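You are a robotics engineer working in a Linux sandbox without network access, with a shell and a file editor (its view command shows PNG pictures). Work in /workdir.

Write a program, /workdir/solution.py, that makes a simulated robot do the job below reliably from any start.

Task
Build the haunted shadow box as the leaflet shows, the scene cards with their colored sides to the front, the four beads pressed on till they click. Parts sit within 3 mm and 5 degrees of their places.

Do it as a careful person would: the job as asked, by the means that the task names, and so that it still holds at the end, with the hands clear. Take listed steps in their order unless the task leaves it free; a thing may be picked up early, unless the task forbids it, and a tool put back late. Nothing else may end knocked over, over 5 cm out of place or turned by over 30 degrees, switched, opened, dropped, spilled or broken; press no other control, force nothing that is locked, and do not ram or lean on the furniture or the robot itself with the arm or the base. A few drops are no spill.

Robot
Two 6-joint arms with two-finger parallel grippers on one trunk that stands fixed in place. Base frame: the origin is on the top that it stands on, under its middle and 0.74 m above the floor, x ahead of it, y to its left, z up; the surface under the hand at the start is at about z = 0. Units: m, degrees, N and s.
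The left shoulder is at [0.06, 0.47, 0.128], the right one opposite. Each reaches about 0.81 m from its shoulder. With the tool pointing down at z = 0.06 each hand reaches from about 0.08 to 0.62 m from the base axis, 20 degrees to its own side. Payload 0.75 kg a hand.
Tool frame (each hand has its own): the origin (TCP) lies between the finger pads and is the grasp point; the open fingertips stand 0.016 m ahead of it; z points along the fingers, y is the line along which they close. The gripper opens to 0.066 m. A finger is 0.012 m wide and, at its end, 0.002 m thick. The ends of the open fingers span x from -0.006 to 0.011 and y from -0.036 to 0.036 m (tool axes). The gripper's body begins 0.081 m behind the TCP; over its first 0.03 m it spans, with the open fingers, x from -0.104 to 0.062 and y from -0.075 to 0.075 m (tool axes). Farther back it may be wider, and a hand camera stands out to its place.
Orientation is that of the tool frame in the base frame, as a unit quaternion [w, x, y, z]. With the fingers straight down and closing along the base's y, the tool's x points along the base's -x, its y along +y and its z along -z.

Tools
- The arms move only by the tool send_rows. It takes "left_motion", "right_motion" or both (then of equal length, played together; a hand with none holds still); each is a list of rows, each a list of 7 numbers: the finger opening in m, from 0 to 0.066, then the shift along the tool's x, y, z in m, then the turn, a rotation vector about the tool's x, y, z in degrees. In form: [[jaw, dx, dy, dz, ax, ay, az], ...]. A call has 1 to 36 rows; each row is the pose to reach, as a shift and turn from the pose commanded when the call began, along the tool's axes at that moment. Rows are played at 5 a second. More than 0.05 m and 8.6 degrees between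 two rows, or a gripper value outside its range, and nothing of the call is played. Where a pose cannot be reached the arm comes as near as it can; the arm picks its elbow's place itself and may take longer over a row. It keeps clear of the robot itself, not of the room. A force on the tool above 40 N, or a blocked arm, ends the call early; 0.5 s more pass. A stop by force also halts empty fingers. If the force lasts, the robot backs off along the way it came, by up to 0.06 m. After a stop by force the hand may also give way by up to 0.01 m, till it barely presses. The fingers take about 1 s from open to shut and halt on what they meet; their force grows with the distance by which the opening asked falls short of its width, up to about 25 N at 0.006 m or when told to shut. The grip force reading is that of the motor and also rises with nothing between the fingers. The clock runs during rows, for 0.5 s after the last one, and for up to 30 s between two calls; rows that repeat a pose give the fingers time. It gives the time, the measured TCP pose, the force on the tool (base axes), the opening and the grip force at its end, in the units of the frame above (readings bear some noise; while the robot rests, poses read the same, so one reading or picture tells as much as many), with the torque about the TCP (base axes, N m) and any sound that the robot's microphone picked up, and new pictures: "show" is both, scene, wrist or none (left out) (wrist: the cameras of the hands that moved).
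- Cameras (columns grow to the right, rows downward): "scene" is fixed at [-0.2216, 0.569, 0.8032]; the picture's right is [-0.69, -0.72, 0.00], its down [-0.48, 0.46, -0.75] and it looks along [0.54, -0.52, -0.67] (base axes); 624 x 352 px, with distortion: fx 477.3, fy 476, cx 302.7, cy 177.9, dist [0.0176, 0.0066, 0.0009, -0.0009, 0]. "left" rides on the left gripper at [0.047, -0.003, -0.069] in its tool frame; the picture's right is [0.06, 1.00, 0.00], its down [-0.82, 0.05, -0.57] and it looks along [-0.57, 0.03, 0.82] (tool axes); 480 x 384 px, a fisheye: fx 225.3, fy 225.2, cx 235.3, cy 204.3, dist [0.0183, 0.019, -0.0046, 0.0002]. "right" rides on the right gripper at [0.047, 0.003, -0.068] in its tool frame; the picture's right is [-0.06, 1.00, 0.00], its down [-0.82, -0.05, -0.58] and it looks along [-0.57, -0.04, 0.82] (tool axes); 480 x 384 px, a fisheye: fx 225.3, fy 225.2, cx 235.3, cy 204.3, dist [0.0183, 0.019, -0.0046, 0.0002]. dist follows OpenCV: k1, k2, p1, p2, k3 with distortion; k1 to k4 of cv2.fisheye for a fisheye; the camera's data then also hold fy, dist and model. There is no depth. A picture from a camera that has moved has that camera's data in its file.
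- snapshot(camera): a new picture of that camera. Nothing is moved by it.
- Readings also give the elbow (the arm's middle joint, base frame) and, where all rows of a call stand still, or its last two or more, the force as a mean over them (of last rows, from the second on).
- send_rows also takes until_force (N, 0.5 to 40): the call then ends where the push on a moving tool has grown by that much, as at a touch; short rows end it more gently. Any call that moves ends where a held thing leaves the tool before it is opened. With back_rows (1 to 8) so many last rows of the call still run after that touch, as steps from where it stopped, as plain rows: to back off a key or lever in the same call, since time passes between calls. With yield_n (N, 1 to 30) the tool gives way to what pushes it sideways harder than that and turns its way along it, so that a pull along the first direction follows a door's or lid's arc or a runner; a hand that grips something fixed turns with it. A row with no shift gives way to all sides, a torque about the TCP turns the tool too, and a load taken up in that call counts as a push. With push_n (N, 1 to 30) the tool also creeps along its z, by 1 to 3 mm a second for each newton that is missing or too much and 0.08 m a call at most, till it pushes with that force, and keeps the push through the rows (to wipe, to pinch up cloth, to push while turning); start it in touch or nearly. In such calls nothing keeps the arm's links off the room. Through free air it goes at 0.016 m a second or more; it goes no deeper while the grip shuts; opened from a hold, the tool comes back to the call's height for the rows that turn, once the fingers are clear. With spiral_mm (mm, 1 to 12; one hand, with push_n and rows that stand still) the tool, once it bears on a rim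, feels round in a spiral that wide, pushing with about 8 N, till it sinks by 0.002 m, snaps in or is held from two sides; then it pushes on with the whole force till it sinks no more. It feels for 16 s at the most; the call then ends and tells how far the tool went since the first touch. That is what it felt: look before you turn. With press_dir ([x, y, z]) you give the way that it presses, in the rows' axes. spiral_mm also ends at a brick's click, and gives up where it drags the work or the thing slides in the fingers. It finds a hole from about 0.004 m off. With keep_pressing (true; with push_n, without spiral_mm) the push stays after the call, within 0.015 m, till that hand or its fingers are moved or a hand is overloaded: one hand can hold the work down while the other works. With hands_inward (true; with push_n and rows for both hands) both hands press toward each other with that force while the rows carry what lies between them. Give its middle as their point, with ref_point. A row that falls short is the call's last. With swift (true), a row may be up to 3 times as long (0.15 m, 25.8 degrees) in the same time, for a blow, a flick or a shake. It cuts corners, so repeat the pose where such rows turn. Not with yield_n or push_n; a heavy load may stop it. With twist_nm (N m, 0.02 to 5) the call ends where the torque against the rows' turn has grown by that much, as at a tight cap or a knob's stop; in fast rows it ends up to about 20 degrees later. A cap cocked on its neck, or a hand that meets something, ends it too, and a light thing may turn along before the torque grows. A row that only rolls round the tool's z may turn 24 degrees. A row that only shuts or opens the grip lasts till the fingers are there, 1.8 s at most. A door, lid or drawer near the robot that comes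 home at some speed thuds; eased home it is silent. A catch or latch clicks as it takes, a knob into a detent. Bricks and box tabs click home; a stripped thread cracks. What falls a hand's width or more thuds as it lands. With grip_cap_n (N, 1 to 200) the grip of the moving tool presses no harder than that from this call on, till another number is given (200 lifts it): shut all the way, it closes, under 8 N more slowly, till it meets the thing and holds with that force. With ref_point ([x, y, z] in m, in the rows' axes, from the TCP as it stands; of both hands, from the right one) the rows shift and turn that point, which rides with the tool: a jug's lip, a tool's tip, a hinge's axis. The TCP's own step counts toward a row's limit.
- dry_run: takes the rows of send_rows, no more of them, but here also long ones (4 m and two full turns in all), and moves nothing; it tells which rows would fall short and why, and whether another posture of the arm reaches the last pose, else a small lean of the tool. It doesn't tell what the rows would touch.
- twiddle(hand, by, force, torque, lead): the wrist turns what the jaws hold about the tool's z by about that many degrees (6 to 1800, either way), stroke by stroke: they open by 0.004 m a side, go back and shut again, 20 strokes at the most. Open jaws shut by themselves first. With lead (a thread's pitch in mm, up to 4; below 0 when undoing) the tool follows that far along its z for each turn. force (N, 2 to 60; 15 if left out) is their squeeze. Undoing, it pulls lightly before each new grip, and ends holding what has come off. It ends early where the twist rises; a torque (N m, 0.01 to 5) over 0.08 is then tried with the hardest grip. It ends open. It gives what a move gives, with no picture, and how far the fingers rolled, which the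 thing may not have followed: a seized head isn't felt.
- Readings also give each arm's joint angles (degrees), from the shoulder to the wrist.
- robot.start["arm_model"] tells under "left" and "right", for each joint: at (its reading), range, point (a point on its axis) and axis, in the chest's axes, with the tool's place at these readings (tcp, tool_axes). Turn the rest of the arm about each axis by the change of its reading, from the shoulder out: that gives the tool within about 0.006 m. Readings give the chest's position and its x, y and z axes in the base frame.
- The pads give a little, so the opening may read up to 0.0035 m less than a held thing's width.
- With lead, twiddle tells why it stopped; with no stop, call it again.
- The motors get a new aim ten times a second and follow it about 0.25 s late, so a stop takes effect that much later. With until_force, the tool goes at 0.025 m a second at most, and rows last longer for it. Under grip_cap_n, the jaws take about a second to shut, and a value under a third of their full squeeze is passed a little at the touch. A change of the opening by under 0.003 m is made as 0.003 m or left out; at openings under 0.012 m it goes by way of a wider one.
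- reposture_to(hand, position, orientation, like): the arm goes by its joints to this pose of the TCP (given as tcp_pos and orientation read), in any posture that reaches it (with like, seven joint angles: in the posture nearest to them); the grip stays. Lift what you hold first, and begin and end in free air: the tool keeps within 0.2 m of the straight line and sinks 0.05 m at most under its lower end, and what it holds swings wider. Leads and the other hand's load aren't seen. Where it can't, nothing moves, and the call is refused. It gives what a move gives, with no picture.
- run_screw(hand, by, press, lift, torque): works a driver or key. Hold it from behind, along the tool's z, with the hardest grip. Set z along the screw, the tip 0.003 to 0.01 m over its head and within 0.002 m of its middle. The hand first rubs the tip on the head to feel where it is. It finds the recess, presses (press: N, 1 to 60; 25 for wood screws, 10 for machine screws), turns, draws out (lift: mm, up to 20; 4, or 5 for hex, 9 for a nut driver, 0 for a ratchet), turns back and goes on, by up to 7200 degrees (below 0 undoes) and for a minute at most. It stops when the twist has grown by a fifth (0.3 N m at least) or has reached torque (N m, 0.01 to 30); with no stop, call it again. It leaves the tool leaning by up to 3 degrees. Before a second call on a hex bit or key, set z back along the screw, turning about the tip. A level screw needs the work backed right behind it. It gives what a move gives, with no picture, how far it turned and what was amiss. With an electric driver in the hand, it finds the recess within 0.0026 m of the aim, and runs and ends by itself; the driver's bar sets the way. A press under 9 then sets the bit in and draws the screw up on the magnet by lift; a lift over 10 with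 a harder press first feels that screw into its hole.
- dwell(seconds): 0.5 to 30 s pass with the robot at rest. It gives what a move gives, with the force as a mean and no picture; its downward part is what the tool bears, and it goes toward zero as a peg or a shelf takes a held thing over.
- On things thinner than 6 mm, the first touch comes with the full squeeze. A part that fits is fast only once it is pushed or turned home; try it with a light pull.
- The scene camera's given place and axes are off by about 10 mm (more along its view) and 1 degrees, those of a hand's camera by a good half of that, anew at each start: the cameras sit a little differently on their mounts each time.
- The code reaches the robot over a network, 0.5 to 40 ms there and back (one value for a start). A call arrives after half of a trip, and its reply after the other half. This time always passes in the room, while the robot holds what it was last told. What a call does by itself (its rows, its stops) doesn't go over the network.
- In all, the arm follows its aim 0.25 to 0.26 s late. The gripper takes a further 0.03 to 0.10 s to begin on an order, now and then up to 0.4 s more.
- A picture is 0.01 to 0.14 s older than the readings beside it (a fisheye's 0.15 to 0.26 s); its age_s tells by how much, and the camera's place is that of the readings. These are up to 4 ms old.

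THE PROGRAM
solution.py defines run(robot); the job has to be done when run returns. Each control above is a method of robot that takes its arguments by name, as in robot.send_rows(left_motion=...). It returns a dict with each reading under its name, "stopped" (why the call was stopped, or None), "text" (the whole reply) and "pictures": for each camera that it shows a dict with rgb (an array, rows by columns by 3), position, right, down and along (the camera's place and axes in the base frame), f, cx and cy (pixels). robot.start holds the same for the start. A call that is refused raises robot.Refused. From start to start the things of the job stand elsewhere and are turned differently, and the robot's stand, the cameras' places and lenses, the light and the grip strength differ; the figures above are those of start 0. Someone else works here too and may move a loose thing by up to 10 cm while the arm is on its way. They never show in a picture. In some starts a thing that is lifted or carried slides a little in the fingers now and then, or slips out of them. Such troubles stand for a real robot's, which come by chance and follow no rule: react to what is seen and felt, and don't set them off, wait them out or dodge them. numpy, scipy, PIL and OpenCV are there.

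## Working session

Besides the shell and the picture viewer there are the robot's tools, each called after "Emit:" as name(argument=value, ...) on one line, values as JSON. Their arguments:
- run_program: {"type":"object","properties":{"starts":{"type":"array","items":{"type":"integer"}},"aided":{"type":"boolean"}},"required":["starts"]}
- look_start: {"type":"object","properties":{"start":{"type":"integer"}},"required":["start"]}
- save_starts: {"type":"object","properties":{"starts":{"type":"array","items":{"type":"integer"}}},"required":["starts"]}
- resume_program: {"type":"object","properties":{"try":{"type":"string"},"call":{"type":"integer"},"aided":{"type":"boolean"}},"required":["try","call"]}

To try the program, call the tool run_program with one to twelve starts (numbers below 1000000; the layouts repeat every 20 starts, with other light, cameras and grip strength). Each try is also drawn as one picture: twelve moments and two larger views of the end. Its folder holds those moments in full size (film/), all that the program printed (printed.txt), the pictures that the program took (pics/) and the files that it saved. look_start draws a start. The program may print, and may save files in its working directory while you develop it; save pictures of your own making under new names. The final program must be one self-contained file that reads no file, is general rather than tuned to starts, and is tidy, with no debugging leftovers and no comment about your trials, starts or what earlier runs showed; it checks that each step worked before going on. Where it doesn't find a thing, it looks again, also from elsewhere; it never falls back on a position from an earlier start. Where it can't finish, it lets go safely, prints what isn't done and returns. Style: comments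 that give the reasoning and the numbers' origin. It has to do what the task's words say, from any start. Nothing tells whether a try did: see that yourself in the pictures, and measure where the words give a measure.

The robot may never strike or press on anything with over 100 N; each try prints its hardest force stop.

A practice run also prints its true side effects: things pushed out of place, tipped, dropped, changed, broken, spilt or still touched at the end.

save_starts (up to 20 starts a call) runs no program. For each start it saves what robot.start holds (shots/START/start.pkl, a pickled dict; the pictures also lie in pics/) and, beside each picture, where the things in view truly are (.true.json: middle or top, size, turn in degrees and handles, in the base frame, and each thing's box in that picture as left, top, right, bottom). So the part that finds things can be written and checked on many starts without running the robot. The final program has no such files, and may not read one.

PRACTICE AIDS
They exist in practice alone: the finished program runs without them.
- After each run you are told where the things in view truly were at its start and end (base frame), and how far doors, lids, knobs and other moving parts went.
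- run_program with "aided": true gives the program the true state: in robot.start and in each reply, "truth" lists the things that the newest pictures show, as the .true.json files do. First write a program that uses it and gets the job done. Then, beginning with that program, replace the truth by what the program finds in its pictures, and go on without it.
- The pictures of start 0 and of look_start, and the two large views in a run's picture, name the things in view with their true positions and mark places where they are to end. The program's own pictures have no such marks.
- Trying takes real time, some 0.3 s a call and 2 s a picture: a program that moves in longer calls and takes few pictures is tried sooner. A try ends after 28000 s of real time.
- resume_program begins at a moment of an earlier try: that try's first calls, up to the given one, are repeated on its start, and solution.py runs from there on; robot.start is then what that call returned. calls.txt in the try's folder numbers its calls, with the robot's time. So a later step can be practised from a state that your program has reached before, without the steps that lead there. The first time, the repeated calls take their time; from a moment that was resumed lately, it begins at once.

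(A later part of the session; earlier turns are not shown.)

```bash
cd /workdir; cat dev/e_arm.py dev/f_world.py
```

```text
from c_parts import *
from d_vision import *

# The arm as its motors reckon it (from robot.start["arm_model"]). Joints: waist, shoulder, elbow,
# forearm roll, wrist pitch, tool roll.
UPPER_ARM, FOREARM, HAND = np.array([59.55, 0, 300]), 300, 199.8
# The limits keep off the stops, off a straight wrist, and off an elbow so straight that a millimetre of
# reach takes more than a degree.
JOINT_LOW = np.array([-120, -80, 28, -120, 12, -172])
JOINT_HIGH = np.array([120, 67, 170, 120, 123, 172])
FOREARM_HULL = Hulls(box((-38, -38, -330), (38, 38, 30)))
ELBOW_HULL = Hulls(box((-16, -62, 240), (85, 62, 320)))
OPEN = 66
DOWN = np.diag([-1.0, 1, -1])
PAD = np.array([3.3, 0, 11.5])  # the fingers toe in, so they grip just behind their tips

# How the true arm differs from that: mean and spread of six joint offsets, of the shift and tilt of the
# arm's foot, of the shift and turn of the tool, of three joints' give under load, and of two links' lengths.
FLAW_MEAN = np.array([0, 0, 0, 0, 0, 0, -3.5, 0, -1.5, 0, 0, 0, 0.2, 0, -0.5, 0, -0.2, 0, 0.1, -0.6, 1, 0, 0])
FLAW_SPREAD = np.array([1.5, 1, 1, 3, 2.5, 3.5, 2.5, 2.5, 2, 0.3, 0.4, 0.05, 0.4, 0.4, 0.6, 0.2, 0.2, 0.2, 0.6, 1, 3, 1.5, 1.5])

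# How far each joint rests from its command: a constant, sag per load, and friction, plain and per load.
LAG_MEAN = np.array([(0, 0, -0.2, 0), (0, 1.35, -0.05, -0.87), (0.05, 1.5, -0.18, -0.62), (0, 3, -0.08, 0), (0, 3, -0.12, 0), (0, 0, -0.33, 0)])
LAG_SPREAD = np.array([(0.03, 0, 0.05, 0), (0.2, 0.4, 0.1, 0.2), (0.15, 0.4, 0.08, 0.1), (0.05, 2, 0.05, 0), (0.1, 2, 0.05, 0),
                       (0.08, 0, 0.08, 0)])

# Degrees that each joint gives per N m, from pressing the fingers on the table.
GIVE = np.array([0.2, 0.2, 0.2, 1.1, 1.1, 1.1])


class Unreachable(Exception):
    pass


def links(shoulder, q, stretch=(0, 0)):
    """The tool's pose, and the load that the arm's weight puts on each joint (in about 10 N m)."""
    r0 = turn(q[0] * Z)
    r1 = r0 @ turn(q[1] * Y)
    r2 = r1 @ turn(q[2] * Y)
    r3 = r2 @ turn(q[3] * Z)
    r5 = r3 @ turn(q[4] * Y) @ turn(q[5] * Z)
    upper, fore, hand = r1 @ UPPER_ARM * (1 + stretch[0] / 306), r2[:, 2] * (FOREARM + stretch[1]), r5[:, 2] * HAND
    moments = np.array([0 * hand, 2.2 * upper + 1.3 * fore + hand / 2, 1.3 * fore + hand / 2, hand / 2, hand / 2, 0 * hand])
    axes = np.array([Z, r0[:, 1], r0[:, 1], r2[:, 2], r3[:, 1], Z])
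    return pose(shoulder + upper + fore + hand, r5), (axes[:, 1] * moments[:, 0] - axes[:, 0] * moments[:, 1]) / 1000


def joints(shoulder, tool):
    """Joint angles for a tool pose, with the elbow up."""
    wrist = tool[:3, 3] - HAND * tool[:3, 2] - shoulder
    upper, bend = norm(UPPER_ARM), np.arctan2(UPPER_ARM[0], UPPER_ARM[2])
    elbow = np.arccos(np.clip((wrist @ wrist - upper ** 2 - FOREARM ** 2) / (2 * upper * FOREARM), -1, 1))
    lean = np.arctan2(norm(wrist[:2]), wrist[2]) - np.arctan2(FOREARM * np.sin(elbow), upper + FOREARM * np.cos(elbow))
    q = np.degrees([np.arctan2(wrist[1], wrist[0]), lean - bend, elbow + bend])
    r = (turn(q[0] * Z) @ turn((q[1] + q[2]) * Y)).T @ tool[:3, :3]
    return np.r_[q, np.degrees([np.arctan2(r[1, 2], r[0, 2]), np.arccos(np.clip(r[2, 2], -1, 1)), np.arctan2(r[2, 1], -r[2, 0])])]


def within_limits(q, margin=0):
    return (q > JOINT_LOW + margin).all() and (q < JOINT_HIGH - margin).all()


class Arm:
    """An arm with its hand and camera. Poses given to it are true ones: it makes up for the flaws that the
    pictures have shown, and for the joints' sag and friction, which it learns as it moves."""

    def __init__(self, robot, name):
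        self.robot, self.name = robot, name
        self.side = 1 if name == "left" else -1
        self.shoulder = np.array([60, 470 * self.side, 128.0])
        self.flaws, self.nudge = FLAW_MEAN.copy(), np.eye(4)
        self.lag, self.lag_doubt = LAG_MEAN.copy(), np.array([np.diag(s ** 2) for s in LAG_SPREAD])
        self.tool = Node("palm", np.eye(4), None, palm_shape())
        self.fingers = [Node("finger", np.eye(4), self.tool, finger_shape(side)) for side in (-1, 1)]
        self.camera = Node("camera", np.eye(4), self.tool)
        self.pinch = Node("pinch", pose(PAD), self.tool)
        self.command, self.adrift, self.jaw, self.held, self.other = None, True, OPEN, None, None
        self.read(robot.start)

    def true_pose(self, q, flaws=None):
        f = self.flaws if flaws is None else flaws
        load = links(self.shoulder, q)[1]
        tool = links(np.zeros(3), q + f[:6] + load * f[[18, 18, 19, 20, 20, 20]], f[21:23])[0]
        return pose(self.shoulder) @ twist(f[6:12]) @ tool @ twist(f[12:18])

    def flaw_effects(self):
        back = inverse(self.true_pose(self.q))
        return np.array([twist_of(back @ self.true_pose(self.q, self.flaws + step)) / 0.01
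                         for step in 0.01 * np.eye(len(self.flaws))]).T

    def solve(self, target, rounds=4):
        """The joint readings at which the tool truly is at the target."""
        target = target @ inverse(self.nudge)
        guess = target
        for _ in range(rounds):
            guess = guess @ inverse(self.true_pose(joints(self.shoulder, guess))) @ target
        return joints(self.shoulder, guess)

    def reaches(self, target, margin=0):
        return within_limits(self.solve(target), margin)

    def leaning(self, target):
        """The target, with the fingers leaning away from the shoulder as far as it takes to reach it."""
        axis = unit(np.cross(target[:3, 3] - self.shoulder, Z))
        for angle in range(0, 70, 3):
            leant = pose(target[:3, 3], turn(axis * angle) @ target[:3, :3])
            if self.reaches(leant, 5):
                return leant
        return target

    def read(self, reply):
        self.reply = reply
        w, x, y, z = reply[self.name + "_orientation"]
        read = pose(1000 * np.array(reply[self.name + "_tcp_pos"]), Rotation.from_quat([x, y, z, w]).as_matrix())
        # The joint angles are given to 0.1 degrees and pin the tool's turn better than its quaternion does.
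        angles = np.array(reply[self.name + "_joint angles"])[[0, 1, 3, 4, 5, 6]] * np.array([-self.side, 1, 1] * 2)[[0, 1, 2, 3, 4, 0]]
        read = read @ pose(rotation=turn(0.5 * turn_of(inverse(read) @ links(self.shoulder, angles)[0])))
        self.q = joints(self.shoulder, read)
        self.opening = 1000 * reply[self.name + "_opening"]
        self.tool.local = self.true_pose(self.q) @ self.nudge
        for finger, side in zip(self.fingers, (-1, 1)):
            finger.local = pose(side * self.opening / 2 * Y)

    def here(self):
        return self.tool.local.copy()

    def lag_terms(self, q, way):
        load = links(self.shoulder, q)[1]
        return np.array([np.ones(6), load, way, way * np.abs(load)]).T

    def learn_lag(self, terms, lag, noise):
        for j in np.flatnonzero(np.abs(terms[:, 2]) == 1):
            doubt = self.lag_doubt[j]
            doubt[0, 0] += 0.015 ** 2
            gain = doubt @ terms[j] / (terms[j] @ doubt @ terms[j] + noise ** 2)
            self.lag[j] += gain * np.clip(lag[j] - self.lag[j] @ terms[j], -0.5, 0.5)
            doubt -= np.outer(gain, terms[j] @ doubt)

    def call(self, control, **arguments):
        """A stop makes the pose that each arm has reached its new command. False after a stop."""
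        reply = getattr(self.robot, control)(**arguments)
        for arm in (self, self.other):
            arm.read(reply)
            if reply["stopped"]:
                arm.command, arm.adrift = links(arm.shoulder, arm.q)[0], True
        return not reply["stopped"]

    def anchor_command(self):
        """Rows count from the commanded pose, which no reading tells; only reposture_to sets it outright."""
        q = self.q - (self.lag * self.lag_terms(self.q, np.zeros(6))).sum(1)
        self.command, self.adrift = links(self.shoulder, q)[0], False
        self.call("reposture_to", hand=self.name, position=(self.command[:3, 3] / 1000).tolist(),
                  orientation=np.roll(Rotation.from_matrix(self.command[:3, :3]).as_quat(), 1).tolist(),
                  like=list(self.reply[self.name + "_joint angles"]))

    def send(self, commands, **options):
        """Play commanded poses, in as many rows and calls as it takes. False if the robot stopped early."""
        poses = [self.command]
        for command in commands:
            step = twist_of(inverse(poses[-1]) @ command)
            parts = int(max(norm(step[:3]) / 48, norm(step[3:]) / 8.3)) + 1
            poses += [poses[-1] @ twist(step * k / parts) for k in range(1, parts + 1)]
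        for first in range(1, len(poses), 36):
            batch = poses[first:first + 36]
            rows = [[self.jaw / 1000, *(twist_of(inverse(self.command) @ p) / [1000, 1000, 1000, 1, 1, 1]).tolist()] for p in batch]
            self.command = batch[-1]
            if not self.call("send_rows", **{self.name + "_motion": rows}, **options):
                return False
        return True

    def hand_hulls(self, jaw, part=None, grasp=None):
        """The hand's bodies in the tool's frame, with a part held by a grasp (the tool in the part's frame)."""
        hulls = [finger.shape.hulls.moved(pose(side * jaw / 2 * Y)) for finger, side in zip(self.fingers, (-1, 1))]
        return Hulls.join(hulls + [self.tool.shape.hulls] + ([part.shape.hulls.moved(inverse(grasp))] if part else []))

    def grasp(self):
        return inverse(self.pinch.local @ self.held.local)

    def load(self):
        if self.held:
            return self.hand_hulls(self.opening, self.held, self.grasp())
        return self.hand_hulls(max(self.opening, self.jaw))

    def body(self, q, hand):
        """The bodies of the hand with what it carries and, last, of the forearm and the elbow, at these joint readings."""
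        tool = self.true_pose(q)
        forearm = pose(tool[:3, 3] - HAND * tool[:3, 2], turn(q[0] * Z) @ turn((q[1] + q[2]) * Y))
        upper_arm = pose(self.shoulder, turn(q[0] * Z) @ turn(q[1] * Y))
        return Hulls.join([hand.moved(tool), FOREARM_HULL.moved(forearm), ELBOW_HULL.moved(upper_arm)])

    def levers(self, q, point):
        """How a point that rides with the tool shifts, and how the tool turns, per degree of each joint."""
        poses = [self.true_pose(q + step) @ pose(point) for step in np.vstack([np.zeros(6), 0.01 * np.eye(6)])]
        return np.array([np.r_[p[:3, 3] - poses[0][:3, 3], turn_of(p @ inverse(poses[0]))] for p in poses[1:]]).T / 0.01

    def follow(self, path, rest=1, free=True, lead=0):
        """Go along joint readings, a row each. Each joint's command leads it by the joint's friction, and
        in the end by lead as well."""
        commands, last = [self.command], self.q
        for k, q in enumerate(path):
            terms = self.lag_terms(q, np.clip((q - last) / 0.02, -1, 1))
            aim, last = q - (self.lag * terms).sum(1), q
            commands.append(links(self.shoulder, aim + lead * (k + 1) / len(path))[0])
        start = self.q
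        done = self.send(commands[1:] + commands[-1:] * rest)
        if done and free and not self.adrift:
            self.learn_lag(terms * (np.abs(last - start) > 0.15)[:, None], self.q - aim, 0.25)
        return done

    def line(self, target, step, start=None):
        """Joint readings along a straight line, eased at both ends. The tool rolls whichever way round
        keeps its joint off the stop."""
        start = self.here() if start is None else start
        change = inverse(start) @ target
        axis = np.cross(Z, change[:3, 2])
        swing = unit(axis) * np.degrees(np.arctan2(norm(axis), change[2, 2]))
        roll = turn_of(turn(-swing) @ change[:3, :3])[2]
        for roll in (roll, roll - np.sign(roll) * 360):
            length = max(norm(change[:3, 3]) / step, np.hypot(norm(swing), roll) / min(6.5, step / 3))
            if length > 2.5:
                speed = np.r_[0.4, np.ones(int(np.ceil(length - 0.8))), 0.4]
            else:
                speed = np.ones(max(1, int(np.ceil(length))))
            path = np.array([self.solve(start @ pose(t * change[:3, 3], turn(t * swing) @ turn(t * roll * Z)))
                             for t in np.cumsum(speed) / speed.sum()])
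            if np.abs(np.diff(np.r_[self.solve(start)[5], path[:, 5]])).max() < 90 and within_limits(path[-1], -1.5):
                return list(path)
        raise Unreachable(f"the {self.name} arm cannot reach {np.round(target[:3, 3])}")

    def move(self, *targets, step=32, jaw=None, rest=1, free=True):
        """Straight lines through the targets, at step mm a row."""
        if jaw is not None:
            self.jaw = jaw
        if norm((targets[-1] - self.here())[:3, 3]) > 100:
            self.nudge = np.eye(4)
        path, start = [], self.true_pose(self.q) @ self.nudge
        for target in targets:
            path, start = path + self.line(target, step, start), target
        return self.follow(path, rest, free)

    def settle(self, target, point, within=0.5, tries=5):
        """Correct the pose until a point that rides with the tool is that near, seen from above, to where the
        target puts it. The big joints stick and jump, so the wrist makes up the last 2.5 mm."""
        for _ in range(tries):
            miss = np.r_[apply(target, point) - apply(self.here(), point), turn_of(target @ inverse(self.here()))]
            if norm(miss[:2]) > 2.5 or abs(miss[2]) > 2.5 or norm(miss[3:]) > 1.5:
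                self.move(target, step=8)
            elif norm(miss[:2]) > within or abs(miss[5]) > 0.8 * within + 0.1:
                levers = self.levers(self.q, point)[[0, 1, 5], 3:]
                self.follow([self.q + np.r_[0, 0, 0, np.linalg.solve(levers.T @ levers + 0.02 * np.eye(3), levers.T @ miss[[0, 1, 5]])]])
            else:
                break

    def press(self, target, point, force):
        """Go to the target and lean on it straight down. The joints are springs: each is told to go past
        by what it gives under its share of the force."""
        q = self.solve(target)
        torque = np.degrees(self.levers(q, point)[2]) * -force / 1000
        return self.follow(np.linspace(self.q, q, 5)[1:], rest=2, free=False, lead=GIVE * torque)

    def relax(self):
        """Stay here and take the strain off the joints."""
        self.follow([self.q], free=False)

    def set_jaw(self, jaw):
        self.jaw = jaw
        self.send([self.command] * 2)

    def view(self, picture=None):
        picture = picture or self.robot.snapshot(camera=self.name)["pictures"][self.name]
        view = View(picture, self.camera)
        view.own = {self.tool, *self.fingers}
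        return view

    def mask_fingers(self, view):
        for finger, side in zip(self.fingers, (-1, 1)):
            view.cover(apply(finger.world(), FINGER * [1, side, 1]), 2)
        return view

    def find_camera(self):
        """The camera sits some millimetres off its stated place; the fingers in its picture tell where."""
        picture = self.robot.start["pictures"][self.name]
        axes = np.array([picture["right"], picture["down"], picture["along"]], float).T
        stated = pose(1000 * np.array(picture["position"]), Rotation.from_matrix(axes).as_matrix())
        self.camera.local = inverse(links(self.shoulder, self.q)[0]) @ stated
        covariance, view = variances([6, 6, 6, 0.5, 0.5, 0.5]), self.view(picture)
        fit = Fit([view], self.fingers, [self.camera], covariance, [])
        self.camera.local = candidates([view], self.fingers, self.camera, covariance, [])[0]
        fit.run()
        for jaw in (36, 16):
            self.set_jaw(jaw)
            fit = Fit([self.view()], self.fingers, [self.camera], fit.covariance, []).run((3, 2, 1.5))
        self.jaw = OPEN
from scipy.linalg import block_diag
from e_arm import *

PLANAR = [0, 1, 5]
# What the arm's model leaves unexplained from one picture to the next.
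POSE_NOISE = np.array([0.25, 0.25, 0.25, 0.08, 0.08, 0.08])


def planar(p):
    return pose(p[:3, 3] * [1, 1, 0], turn(np.degrees(np.arctan2(p[1, 0] - p[0, 1], p[0, 0] + p[1, 1])) * Z))


class Grip:
    """A way to hold a part: the pads meet at a point, along an axis that is turned about z from y; the
    fingers lean about that axis. tool is the tool's pose in the part's frame."""

    def __init__(self, point, heading, lean, width, cost=0.0, slack=14):
        rotation = turn(heading * Z) @ turn(-lean * Y) @ DOWN
        self.tool = pose(point - rotation @ PAD, rotation)
        self.width, self.jaw, self.cost = width, min(width + slack, OPEN), cost + (((lean + 90) % 180 - 90) / 40) ** 2


def grips(points, headings, leans, width, cost=lambda point: 0.0, **more):
    return [Grip(np.array(point, float), heading, lean, width, cost(point), **more)
            for point in points for heading in headings for lean in leans]


class Part(Node):
    """seat is the part's place in the base's frame. It goes in from depth above that, its tip first, and is
    let go when it is drop short of it."""

    turns, tip, gates, drop, play, spare_grips = (0,), np.zeros(3), (22 * Z,), 0, 0.7, []

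    def __init__(self, name, shape, board, place, seat, seat_turn=0):
        super().__init__(name, pose(place), board, shape)
        self.seat = pose(seat, turn(seat_turn * Z))


class Candle(Part):
    depth, drop, play, turns, gates = TENON, 5, 1, range(0, 360, 10), (12 * Z,)
    grips = grips([(0, 0, 20)], range(0, 360, 20), (-30, -24, -18, -12, -6, 0, 6, 12, 18, 24, 30), 36, slack=10)


class Wall(Part):
    # It comes in sideways between its posts, which leave 5 mm at each end.
    depth, tip, gates = TENON, -TENON * Z, (-30 * Y + 6 * Z, 30 * Y + 6 * Z)
    grips = grips([(x, 0, 88) for x in (-30, -10, 10, 30)], (0, 180), range(-60, 61, 15), 14, lambda p: (p[0] / 40) ** 2)


class Card(Part):
    # The fingers stay above the card behind; the grooves guide the last few millimetres.
    depth, drop, play = WALL_HEIGHT, 8, 2
    grips = grips([(0, y, 100) for y in range(-45, 46, 15)], (-90, 90), range(-50, 51, 10), 3, lambda p: (p[1] / 45) ** 2, slack=11)


class Roof(Part):
    depth, play = PIN_TOP - POST_TOP, 1.5
    grips = grips([(0, y, 15) for y in (-10, 0)], (-90, 90), range(-45, 46, 9), 20, lambda p: (p[1] / 15) ** 2)


class Bead(Part):
    depth, play, turns = PIN_TOP - POST_TOP - 4, 1, range(0, 360, 20)
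    grips = grips([(0, 0, 10)], turns, (-50, -40, -28, -15, 0, 15, 28, 40, 50), 15.6)


class Figure(Part):
    depth, tip = TENON, -TENON * Z

    def __init__(self, name, *more):
        super().__init__(name, figure_shape(name), *more)
        outline = np.array(FIGURES[name][1])
        wide, height = outline[np.argmax(outline[:, 0] * (outline[:, 1] > 12))]
        self.grips = grips([(0, 0, 14)], (-90, 90), range(-45, 46, 15), 4)
        if name == "cat":
            wide, height = 9.6, 30
        # Under the roof's edge there is no room for a finger behind a figure: those are held by their edges.
        self.grips += grips([(0, 0, height)], (0, 180), range(-56, 57, 8), 2 * wide, lambda p: 2, slack=10)
        self.spare_grips = grips([(0, 0, -7)], (-90, 90), range(120, 241, 20), 4)


class World:
    """Where everything is. One Kalman filter holds the flaws of both arms and the places of the three
    boards, since each picture ties one to the other; the parts hang on the boards or the hands."""

    def __init__(self, robot):
        self.left, self.right = self.arms = Arm(robot, "left"), Arm(robot, "right")
        self.left.other, self.right.other = self.right, self.left
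        self.room = Hulls.join([room_hulls(), leaflet_hulls(470)])
        self.base = Node("base", pose((335, -40, 0)), None, base_shape())
        self.rack = Node("rack", pose((350, 230, 0)), None, board_shape(125, 125))
        self.tray = Node("tray", pose((340, -315, 0)), None, board_shape(125, 130))
        self.boards = [self.base, self.rack, self.tray]
        self.doubt = variances(np.r_[FLAW_SPREAD, FLAW_SPREAD, [35, 30, 9] * 3])
        rack, tray, top = self.rack, self.tray, BOARD
        self.candles = [Candle("candle", candle_shape(), tray, (x, -102, top), (79, y, DECK - TENON)) for x, y in ((25, 32), (93, -32))]
        self.walls = [Wall("wall", wall_shape(), rack, (x, 100, top), (0, y, DECK), angle)
                      for x, y, angle in ((-62, -80, 180), (62, 80, 0))]
        self.cards = [Card(colour + " card", card_shape(colour), rack, (x, -35, 5), (40 - 20 * k, 0, DECK))
                      for k, (colour, x) in enumerate(zip(CARD_COLOURS, (-46, 0, 92, -92, 46)))]
        self.roof = Roof("roof", roof_shape(), tray, (51, 34, top), (0, 0, POST_TOP))
        self.beads = [Bead("bead", bead_shape(), tray, (-98, 90 - 60 * k, top), (x, y, POST_TOP + 4)) for k, (x, y) in enumerate(POSTS)]
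        self.figures = [Figure(name, tray, (-46.5, y, top), seat) for name, y, seat in (
            ("pumpkin", 99, (-85, 0, DECK)), ("ghost", -27, (-85, 52, DECK)), ("cat", 36, (-85, -52, DECK)),
            ("bat", -95, (0, 0, POST_TOP + 26)))]
        self.parts = self.candles + self.walls + self.cards + [self.roof] + self.beads + self.figures
        self.scene = self.boards + self.parts + [node for arm in self.arms for node in (arm.tool, *arm.fingers)]

    def on(self, board):
        return [board] + [part for part in self.parts if part.parent is board]

    def slots(self, thing):
        """Where an arm's flaws or a board's place lie in the filter."""
        n = len(FLAW_MEAN)
        if thing in self.arms:
            return np.arange(n) + n * self.arms.index(thing)
        return np.arange(3) + 2 * n + 3 * self.boards.index(thing)

    def unsettle(self, board, shift, angle):
        i = self.slots(board)
        self.doubt[i, i] += np.array([shift, shift, angle]) ** 2

    def views(self, *arms):
        views = [arm.mask_fingers(arm.view()) for arm in arms]
        for view, arm in zip(views, arms):
            view.arm = arm
        return views

    def prepare(self, views, targets, loose):
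        """A fit of the hands that took the views, of the boards, and of the loose parts (each with the six
        spreads by which it may be off)."""
        effects = np.zeros((6 * 5, len(self.doubt)))
        for k, arm in enumerate(self.arms):
            effects[6 * k:6 * k + 6, self.slots(arm)] = arm.flaw_effects()
            arm.nudge, arm.tool.local = np.eye(4), arm.true_pose(arm.q)
        for k, board in enumerate(self.boards):
            effects[12 + 6 * k + np.array(PLANAR), self.slots(board)] = 1
        shared = effects @ self.doubt @ effects.T + variances(np.r_[POSE_NOISE, POSE_NOISE, np.zeros(18)])
        free = [arm.tool for arm in self.arms] + self.boards + list(loose)
        fit = Fit(views, targets, free, block_diag(shared, *(s if np.ndim(s) == 2 else variances(s) for s in loose.values())), self.scene)
        fit.effects, fit.shared = effects, shared
        return fit

    def commit(self, fit):
        """Pass what the fit has found on to the filter."""
        gain = self.doubt @ fit.effects.T @ np.linalg.inv(fit.shared)
        change = gain @ fit.drift()[:30]
        self.doubt -= gain @ (fit.shared - fit.covariance[:30, :30]) @ gain.T
        # A large step is true only to first order.
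        self.doubt = (self.doubt + self.doubt.T) / 2 + np.diag((0.04 * change) ** 2 * (np.arange(len(change)) < 2 * len(FLAW_MEAN)))
        for arm in self.arms:
            arm.flaws = arm.flaws + change[self.slots(arm)]
            arm.nudge = inverse(arm.true_pose(arm.q)) @ arm.tool.local
        for board in self.boards:
            board.local = planar(board.local)

    def best_start(self, fit, starts):
        """Run the fit from each of several states and keep the one that puts most points on edges."""
        results = []
        for state in starts:
            fit.restore(state)
            share, count = fit.run().support()
            results.append((share * count, fit.state()))
        fit.restore(max(results, key=lambda r: r[0])[1])
        return fit.run((2, 1.5))

    def seek_board(self, views, board, targets, loose):
        """Fit a board, with what stands on it, to a view, searching as widely as the filter is unsure."""
        fit, view = self.prepare(views, targets, loose), views[0]
        tool, before = view.arm.tool, fit.state()
        # The board's seeming error, in its own axes, is its own less the hand's.
        relative = inverse(board.local) @ tool.local
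        seeming, i, k = np.zeros((6, 30)), 6 * fit.free.index(tool), 6 * fit.free.index(board)
        seeming[:, k:k + 6] = np.eye(6)
        seeming[:, i:i + 6] = -np.array([twist_of(relative @ twist(step) @ inverse(relative)) for step in 0.01 * np.eye(6)]).T / 0.01
        doubt = seeming @ fit.shared @ seeming.T
        size = np.sqrt(np.trace(doubt[:3, :3]))
        if size < 1.5:
            return fit.run()
        own_share, starts = (fit.shared @ seeming.T @ np.linalg.inv(doubt))[k:k + 6], []
        for found in candidates([view], self.on(board), board, doubt, self.scene, count=6000 if size > 20 else 1500, keep=5):
            fit.restore(before)
            board.local = planar(board.local @ twist(own_share @ twist_of(inverse(board.local) @ found)))
            tool.local = board.local @ inverse(found) @ tool.local
            starts.append(fit.state())
        return self.best_start(fit, starts)

    def locate(self, views, board, more=(), loose={}):
        """The fit, if the views show the board where it was, or nudged, or moved."""
        saved = self.doubt.copy()
        for shift, angle in ((0, 0), (4, 2), (45, 10)):
            self.unsettle(board, shift, angle)
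            fit = self.seek_board(views, board, self.on(board) + list(more), loose)
            share, count = fit.support(*self.on(board))
            if share > 0.62 and count > 60:
                self.commit(fit)
                return fit
            fit.restore(fit.prior)
        self.doubt = saved
        return None

    def look(self, views, targets, loose={}):
        fit = self.prepare(views, targets, loose).run()
        self.commit(fit)
        return fit
```

```bash
cd /workdir; cat dev/g_plan.py dev/h_job.py
```

```text
from f_world import *

SAFE_GAP = 16  # a moving arm strays up to about 10 mm from its path
SAFE_HEIGHT = 165  # over the pins, wherever the base may have been moved to


def ease(t):
    t = np.clip(t, 0, 1)
    return t * t * (3 - 2 * t)


def back(tool, distance):
    return tool @ pose(-distance * Z)


def quick_joints(arm, tool, margin=3):
    """Joint readings good enough for planning, or None if the pose is out of reach."""
    if not within_limits(joints(arm.shoulder, tool), -12):
        return None
    q = arm.solve(tool, 2)
    return q if within_limits(q, margin) else None


class Planner:
    """Chooses grips, viewpoints and routes that the arms can reach and that keep clear of everything."""

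    def __init__(self, world):
        self.world, self.known = world, {}

    def obstacles(self, *without):
        loose = [n for n in self.world.boards + self.world.parts if n not in without and all(n is not a.held for a in self.world.arms)]
        return Hulls.join([self.world.room] + [n.shape.hulls.moved(n.world()) for n in loose])

    def strain(self, arm, tools, hand, obstacles):
        """What it costs to take these tool poses in turn: infinite if one is out of reach or touches something."""
        qs = []
        for tool in tools:
            qs.append(quick_joints(arm, tool))
            if qs[-1] is None or abs(qs[-1][5] - qs[0][5]) > 90:
                return np.inf
        gap = min(arm.body(q, hand).gap(obstacles) for q in qs)
        if gap < 1.5:
            return np.inf
        room = np.minimum(np.array(qs) - JOINT_LOW, JOINT_HIGH - np.array(qs)).min(0)
        return (5 / gap) ** 2 + (6 / room.min()) ** 2 + (12 / room[2]) ** 2

    def way_out(self, part):
        """The poses through which a part leaves its place."""
        rise = 22 if isinstance(part, (Wall, Card, Figure)) else 15
        return [part.world(), pose(rise * Z) @ part.world()]

    def pick_strain(self, arm, part, grip):
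        tool = part.world() @ grip.tool
        tools = [back(tool, 60), back(tool, 25)] + [p @ grip.tool for p in self.way_out(part)]
        return self.strain(arm, tools, arm.hand_hulls(grip.jaw), self.obstacles(part))

    def way_in(self, part, angle, gate):
        """The poses through which a part comes to its seat: a gate in free air, just over the rim, and home."""
        seat = self.world.base.world() @ part.seat
        return [seat @ pose(lift, turn(angle * Z)) for lift in ((part.depth + 5) * Z + gate, (part.depth + 5) * Z, part.drop * Z)]

    def seating(self, arm, part, tool, jaw):
        """The best turn and gate for seating a part held with the tool at that pose in its frame, and the cost."""
        obstacles, hand, best = self.obstacles(part), arm.hand_hulls(jaw), (np.inf, None, None)
        for angle in part.turns:
            for gate in part.gates:
                way = self.way_in(part, angle, gate)
                cost = self.strain(arm, [p @ tool for p in way] + [back(way[-1] @ tool, 40)], hand, obstacles)
                if cost < best[0]:
                    gap = part.shape.hulls.moved(way[0]).gap(obstacles)
                    best = min(best, (cost + (5 / max(gap, 0.1)) ** 2, angle, gate), key=lambda b: b[0])
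        return best

    def round_seating(self, arm, part, grip):
        """The cost of seating with a grip. Grips that differ only by a turn of a round part are seated alike."""
        key = (arm, *np.round(grip.tool[2], 3)) if len(part.turns) > 1 else (arm, grip)
            self.known[key] = self.seating(arm, part, grip.tool, grip.jaw)[0] if grip.tool[2, 2] < 0 else np.inf

    def seatable(self, arm, part):
        """The grips with which an arm can seat a part, the best first."""
        if arm not in self.known:
            costs = [(grip.cost + self.round_seating(arm, part, grip), grip) for grip in part.grips]
            self.known[arm] = sorted((c for c in costs if c[0] < np.inf), key=lambda c: c[0])
        return self.known[arm]

    def meeting(self, giver, part, tool, jaw, grip):
        """The cost and the pose of a part, held with the tool at that pose in its frame, at which the other
        hand can take it with the grip. The hands come from their own sides; free is a turn about y."""
        taker, obstacles, hand = giver.other, self.obstacles(part), giver.other.hand_hulls(grip.jaw)
        apart = unit((tool[:3, 3] - HAND * tool[:3, 2] - grip.tool[:3, 3] + HAND * grip.tool[:3, 2]) * giver.side)
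        across = unit(np.cross(apart, 0.2 * tool[:3, 0] - tool[:3, 2] - grip.tool[:3, 2]))
        upright = np.array([across, apart, np.cross(across, apart)])
        middle, best = (tool[:3, 3] + grip.tool[:3, 3]) / 2, (np.inf, None)
        for place in ((200, -60, 290), (200, 0, 290), (200, 60, 290), (270, -60, 290), (270, 0, 290), (270, 60, 290)):
            for lean in (0, 25, 50):
                for sway, swing in ((0, 0), (-20, 0), (20, 0), (0, -25), (0, 25)):
                    rotation = turn(swing * Z) @ turn(-lean * Y) @ turn(sway * X) @ upright
                    at = pose(place - rotation @ middle, rotation)
                    if quick_joints(taker, at @ grip.tool) is None:
                        continue
                    strain = self.strain(giver, [at @ tool, back(at @ tool, 40)], giver.hand_hulls(jaw, part, tool), obstacles)
                    if strain < best[0]:
                        held = Hulls.join([obstacles, giver.body(giver.solve(at @ tool, 2), giver.hand_hulls(jaw))])
                        strain += self.strain(taker, [back(at @ grip.tool, 70), at @ grip.tool], hand, held)
                        best = min(best, (strain, at), key=lambda b: b[0])
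        return best

    def handover(self, giver, part, tool, jaw, count):
        """The first of count changes of hands after which a part can be seated: the cost of all, the part's
        pose and the other hand's grip."""
        taker = giver.other
        giving = Hulls.join([giver.hand_hulls(jaw).moved(back(tool, d)) for d in (0, 40)])
        wanted = self.seatable(taker, part) if count == 1 else [(g.cost, g) for g in part.spare_grips]
        for cost, grip in sorted(wanted, key=lambda w: w[0]):
            if min(taker.hand_hulls(grip.jaw).moved(back(grip.tool, d)).gap(giving) for d in (0, 25, 60)) < 6:
                continue
            if count > 1:
                if (taker, grip, count) not in self.known:
                    self.known[taker, grip, count] = self.handover(taker, part, grip.tool, grip.jaw, count - 1)[0]
                cost += self.known[taker, grip, count]
            if cost < np.inf:
                strain, at = self.meeting(giver, part, tool, jaw, grip)
                if at is not None:
                    return cost + strain, at, grip
        return np.inf, None, None

    def first_grip(self, part):
        """The cost, the arm and the grip with which a part is best taken, and how often it then changes hands."""
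        self.known = {}
        picks = sorted(((grip.cost + self.pick_strain(arm, part, grip), arm, grip)
                        for arm in self.world.arms for grip in part.grips + part.spare_grips), key=lambda p: p[0])
        best = (np.inf, None, None, 0)
        for count in (0, 1, 2):
            for cost, arm, grip in picks:
                # A change of hands is worth about as much as a squeeze through 2 mm of room.
                cost += 7 * count
                if cost >= best[0] - 2 * count:
                    break
                cost += self.handover(arm, part, grip.tool, grip.jaw, count)[0] if count else self.round_seating(arm, part, grip)
                best = min(best, (cost, arm, grip, count), key=lambda b: b[0])
        return best

    def route(self, arm, goal, partner=True):
        """Joint readings, a row each, along an arc to the goal, or None. The arcs differ in how far they lift
        the hand; if none will do, they are bent at random."""
        hand, start, obstacles = arm.load(), arm.q, self.obstacles()
        if partner:
            obstacles = Hulls.join([obstacles, arm.other.body(arm.other.q, arm.other.load())])
        ends = [arm.body(q, hand) for q in (start, goal)]
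        ends = [(body.corners[:-2].mean((0, 1)), body.gap(obstacles), body.corners[..., 2].min()) for body in ends]
        t, random, best = np.linspace(0, 1, 61)[:, None], np.random.default_rng(0), (-np.inf, None)
        for trial, lift in enumerate([0, 5, 10, 16, 23, 31, 40] + list(random.uniform(5, 35, 50))):
            delay, bump = min(lift / 70, 0.25), ease(t / 0.4) * ease((1 - t) / 0.4)
            path = start + (goal - start) * ease((t - delay) / (1 - 2 * delay))
            # The shoulder lifts until the upper arm stands upright, then the elbow; the wrist keeps the hand's slant.
            wanted = bump[:, 0] * lift
            by_shoulder = np.minimum(wanted, 6 * np.logaddexp(0, (path[:, 1] + 4) / 6))
            by_elbow = 1.2 * (wanted - by_shoulder)
            path[:, 1] -= by_shoulder
            path[:, 2] -= by_elbow
            path[:, 4] += (by_shoulder + by_elbow) * np.cos(np.radians(path[:, 3]))
            if trial > 6:
                path += bump * random.normal(size=6) * [12, 8, 15, 15, 15, 25]
            path = np.clip(path, np.minimum(JOINT_LOW + 2, np.minimum(start, goal)), np.maximum(JOINT_HIGH - 2, np.maximum(start, goal)))
            path, spare = self.rows(arm, path), np.inf
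            for q in np.vstack([path, (np.vstack([start, path[:-1]]) + path) / 2])[random.permutation(2 * len(path))]:
                body = arm.body(q, hand)
                middle, lowest = body.corners[:-2].mean((0, 1)), body.corners[..., 2].min()
                aside = [norm((middle - end[0])[:2]) for end in ends]
                gap = min([SAFE_GAP] + [end[1] - 2.5 + 0.2 * max(d - 15, 0) for end, d in zip(ends, aside)])
                height = min([SAFE_HEIGHT] + [end[2] - 25 + 0.8 * d for end, d in zip(ends, aside)])
                spare = min(spare, body.gap(obstacles) - gap, max(lowest - height, -2))
                if spare <= best[0]:
                    break
            best = max(best, (spare, path), key=lambda b: b[0])
            if best[0] >= 0 or trial >= 6 and best[0] >= -2:
                break
        return best[1] if best[0] > -5 else None

    @staticmethod
    def rows(arm, path):
        """Space a path into rows of at most 32 mm and 6.5 degrees that start and end gently."""
        tools = np.array([links(arm.shoulder, q)[0] for q in path])
        shifts = np.linalg.norm(np.diff(tools[:, :3, 3], axis=0), axis=1)
        turns = np.degrees(Rotation.from_matrix(tools[:-1, :3, :3].transpose(0, 2, 1) @ tools[1:, :3, :3]).magnitude())
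        length = np.r_[0, np.cumsum(np.max([shifts / 32, turns / 6.5, np.abs(np.diff(path, axis=0)).max(1) / 9], 0) + 1e-6)]
        speed = np.r_[0.25, 0.6, np.ones(int(np.ceil(max(length[-1] - 1.7, 0)))), 0.6, 0.25]
        return np.array([np.interp(np.cumsum(speed) / speed.sum() * length[-1], length, column) for column in path.T]).T

    def vantage(self, arm, points, keep_clear=(), ranges=(130, 170, 220, 280), elevations=(15, 30, 45, 60), taken=()):
        """Joint readings from which an arm's camera sees most of the points, from near by and from another
        side than the eyes already taken; None if there are none."""
        middle, hand = points.mean(0), arm.hand_hulls(OPEN) if not arm.held else arm.load()
        obstacles = Hulls.join([self.obstacles(), *keep_clear])
        scene = [n for n in self.world.scene if arm.tool not in n.chain()]
        choices = []
        for heading in range(0, 360, 20):
            for elevation in elevations:
                way = turn(heading * Z) @ turn(-elevation * Y) @ X
                fresh = min([1] + [0.3 + norm(np.cross(way, unit(eye - middle))) for eye in taken])
                choices += [(fresh * 200 / (100 + distance), middle + distance * way) for distance in ranges]
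        best = (0, None)
        for worth, eye in sorted(choices, key=lambda c: -c[0]):
            if worth <= best[0]:
                break
            seen = None
            for roll in (0, 40, -40, 80, -80, 180):
                # The fingers fill the picture's lower half, so the points go 20 degrees above its middle.
                sight = unit(middle - eye)
                right = unit(np.cross(Z, sight))
                axes = np.array([right, np.cross(sight, right), sight]).T @ turn(roll * Z) @ turn(-20 * X)
                q = quick_joints(arm, pose(eye, axes) @ inverse(arm.camera.local), 6)
                if q is None:
                    continue
                seen = 1 - hidden(points, eye, scene).mean() if seen is None else seen
                value = worth * seen ** 2 - 0.0006 * np.abs(q - arm.q).max()
                if value > best[0] and arm.body(q, hand).gap(obstacles) > SAFE_GAP + 4:
                    best = (value, q)
        return best[1]
from g_plan import *

# How far a part may sit from where it is thought to be: in its place, and in the fingers (tool axes).
IN_PLACE = [1.0, 1.0, 0.2, 0.5, 1.0, 0.7]
IN_HAND = [1.2, 0.25, 1.2, 1.2, 2.0, 0.7]


class Setback(Exception):
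    pass


class Job:
    def __init__(self, robot):
        self.world = World(robot)
        self.plan = Planner(self.world)

    def travel(self, arm, goal, jaw=None):
        if jaw is not None:
            arm.jaw = jaw
        if arm.adrift:
            arm.anchor_command()
        path = self.plan.route(arm, goal)
        if path is None and self.plan.route(arm, goal, partner=False) is not None:
            self.park(arm.other)
            path = self.plan.route(arm, goal)
        if path is None:
            raise Setback(f"no free route for the {arm.name} arm")
        arm.nudge = np.eye(4)
        if not arm.follow(path):
            raise Setback(f"the {arm.name} arm was stopped on its way")

    def park(self, arm):
        goal = np.array([-20 * arm.side, -14, 95, 0, 90, np.clip(arm.q[5], -90, 90)])
        if np.abs(goal - arm.q)[:5].max() > 5:
            self.travel(arm, goal)

    def make_room(self, arm, qs, hand):
        """Park the other arm if it is in the way of these postures."""
        other = arm.other.body(arm.other.q, arm.other.load())
        if min(arm.body(q, hand).gap(other) for q in qs) < SAFE_GAP:
            self.park(arm.other)

    def survey(self):
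        w = self.world
        for arm in w.arms:
            arm.anchor_command()
            arm.find_camera()
        for arm, place, heading, lean, boards in (
                (w.left, (340, 230, 270), 0, 10, [w.rack]), (w.right, (330, -300, 260), 0, 5, [w.tray]),
                (w.right, (330, -300, 190), 60, 0, [w.tray]), (w.right, (320, -120, 230), 70, 10, [w.base]),
                (w.left, (320, 200, 220), -80, 0, [w.rack]), (w.left, (320, 30, 240), -40, 25, [w.base]),
                (w.left, (250, 130, 210), -120, 0, [w.base, w.rack]), (w.right, (250, -200, 200), -40, 0, [w.base, w.tray])):
            outward = turn(lean * unit(np.cross(place - arm.shoulder, Z)))
            goal = arm.solve(arm.leaning(pose(place, outward @ turn(heading * Z) @ DOWN)))
            self.make_room(arm, [goal], arm.hand_hulls(OPEN))
            self.travel(arm, goal, OPEN)
            views = w.views(arm)
            for board in boards:
                if not w.locate(views, board):
                    print("not found", board.name)
        w.room = Hulls.join([room_hulls(), leaflet_hulls(min(w.rack.local[0, 3] + 155, w.tray.local[0, 3] + 170))])

    def close_on(self, arm, part, grip):
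        """From in front of a part, go in and shut the fingers on it."""
        tool = part.world() @ grip.tool
        arm.move(back(tool, 25), step=12, jaw=grip.jaw, rest=2)
        arm.settle(back(tool, 25), PAD, within=1.0)
        arm.move(tool, step=7)
        arm.settle(tool, PAD, within=0.9, tries=3)
        arm.set_jaw(0)
        print("grip", part.name, arm.opening, grip.width, arm.reply[arm.name + "_gripper_force"])
        if not -2.6 < arm.opening - grip.width < 1.5 or arm.opening < 0.8:
            raise Setback(f"the fingers missed the {part.name}")
        # The fingers centre the part and turn it square to their pads.
        slide = twist_of(inverse(pose(PAD)) @ inverse(arm.here()) @ tool @ pose(PAD)) * [1, 0, 1, 0.5, 1, 0]
        arm.pinch.local = pose(PAD) @ twist(slide)
        part.parent, part.local = arm.pinch, inverse(grip.tool @ pose(PAD))
        arm.held, arm.grip, arm.hold_doubt = part, grip, variances(IN_HAND)

    def stand_off(self, arm, tool):
        """Joint readings in front of a grip from which the open hand sees the part."""
        obstacles, hand = self.plan.obstacles(), arm.hand_hulls(OPEN)
        for distance in (60, 75, 90, 110):
            q = quick_joints(arm, back(tool, distance), 0)
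            if q is not None and arm.body(q, hand).gap(obstacles) > 12:
                return q
        return arm.solve(back(tool, 60))

    def pick(self, arm, part, grip):
        w, tool = self.world, part.world() @ grip.tool
        goal = self.stand_off(arm, tool)
        self.make_room(arm, [goal, arm.solve(tool)], arm.hand_hulls(OPEN))
        self.travel(arm, goal, OPEN)
        fit = w.locate(w.views(arm), part.parent, loose={part: IN_PLACE})
        if not fit:
            raise Setback(f"the {part.name} is not where it was")
        way = self.plan.way_out(part)
        self.close_on(arm, part, grip)
        arm.move(way[1] @ inverse(way[0]) @ arm.here(), step=5, free=False)

    def hand_over(self, giver, part, count):
        w, taker = self.world, giver.other
        _, at, grip = self.plan.handover(giver, part, giver.grasp(), giver.grip.jaw, count)
        if grip is None:
            raise Setback(f"the {part.name} cannot change hands")
        goal = giver.solve(at @ giver.grasp())
        self.make_room(giver, [goal], giver.load())
        self.travel(giver, goal)
        self.travel(taker, taker.solve(back(part.world() @ grip.tool, 70)), OPEN)
        w.look(w.views(taker, giver), [part] + w.on(w.base), {giver.pinch: giver.hold_doubt})
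        self.close_on(taker, part, grip)
        giver.held = None
        giver.set_jaw(min(giver.grip.jaw + 6, OPEN))
        giver.move(back(giver.here(), 50), step=12)

    def fetch(self, part):
        _, arm, grip, changes = self.plan.first_grip(part)
        if grip is None:
            raise Setback(f"there is no way to take the {part.name}")
        self.pick(arm, part, grip)
        for count in range(changes, 0, -1):
            self.hand_over(arm, part, count)
            arm = arm.other
        return arm

    def check_hold(self, arm, viewers):
        w, part = self.world, arm.held
        doubt = arm.hold_doubt + variances(np.array(IN_HAND) / 3)
        fit = w.locate(w.views(*viewers), w.base, [part], {arm.pinch: doubt})
        if not fit:
            raise Setback("the base is not where it was")
        arm.hold_doubt = fit.covariance[-6:, -6:]
        return fit

    def bring(self, arm):
        """Carry the held part to just over its seat, with the other hand's camera watching."""
        w, part, watcher = self.world, arm.held, arm.other
        _, angle, gate = self.plan.seating(arm, part, arm.grasp(), arm.grip.jaw)
        if gate is None:
            raise Setback(f"the {part.name} cannot be seated as it is held")
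        way = lambda k: self.plan.way_in(part, angle, gate)[k]
        qs = [arm.solve(way(k) @ arm.grasp()) for k in range(3)] + [arm.solve(back(way(2) @ arm.grasp(), 45))]
        bodies = [arm.body(q, arm.load()) for q in qs]
        saved, arm.tool.local = arm.here(), way(1) @ arm.grasp()
        low = part.shape.at[part.shape.at[:, 2] < part.tip[2] + 14]
        goal = self.plan.vantage(watcher, apply(way(1), part.tip + (low - part.tip) * 1.1 - 3 * Z)[::max(1, len(low) // 30)], bodies)
        arm.tool.local = saved
        self.make_room(arm, qs, arm.load())
        self.travel(arm, qs[0])
        viewers = [arm]
        if goal is not None:
            self.travel(watcher, goal, OPEN)
            viewers = [watcher, arm]
        self.check_hold(arm, viewers)
        arm.settle(way(0) @ arm.grasp(), apply(inverse(arm.grasp()), part.tip), within=1.2, tries=3)
        arm.move(way(1) @ arm.grasp(), step=5)
        self.check_hold(arm, viewers)
        return angle, viewers

    def offset(self, part, angle=0):
        """Where the part's tip is from where it belongs, and how the part is turned, in the seat's axes."""
        seat = self.world.base.world() @ part.seat @ pose(part.tip, turn(angle * Z))
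        return twist_of(inverse(seat) @ part.world() @ pose(part.tip))

    def aim(self, arm, angle, shift, tilt=(0, 0, 0)):
        """The tool's pose that puts the held part's tip at a shift from where it belongs."""
        part = arm.held
        seat = self.world.base.world() @ part.seat @ pose(rotation=turn(angle * Z))
        return seat @ pose(part.tip + shift, turn(tilt)) @ pose(-part.tip) @ arm.grasp()

    def insert(self, arm, angle, viewers):
        """Lower the part past its rim. Where it catches there, lift it, look and try again."""
        part = arm.held
        for attempt in range(4):
            arm.settle(self.aim(arm, angle, (part.depth + 3) * Z), apply(inverse(arm.grasp()), part.tip), within=part.play / 2, tries=6)
            print("hover", self.offset(part, angle))
            miss = self.world.base.world()[:3, :3] @ part.seat[:3, :3] @ turn(angle * Z) @ self.offset(part, angle)[:3]
            arm.move(pose((part.depth - 6) * Z - miss) @ arm.here(), step=2, free=False)
            print("probe", self.offset(part, angle))
            if self.offset(part, angle)[2] < part.depth - 3:
                self.check_hold(arm, viewers)
                print("seen", self.offset(part, angle))
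                if self.offset(part, angle)[2] < part.depth - 2:
                    return
            arm.move(self.aim(arm, angle, (part.depth + 6) * Z), step=4, free=False)
            self.check_hold(arm, viewers)
        raise Setback(f"the {part.name} does not go in")

    def release(self, arm):
        part = arm.held
        arm.relax()
        arm.set_jaw(arm.grip.jaw)
        arm.held, part.parent = None, self.world.base
        arm.move(back(arm.here(), 45), step=9)
```

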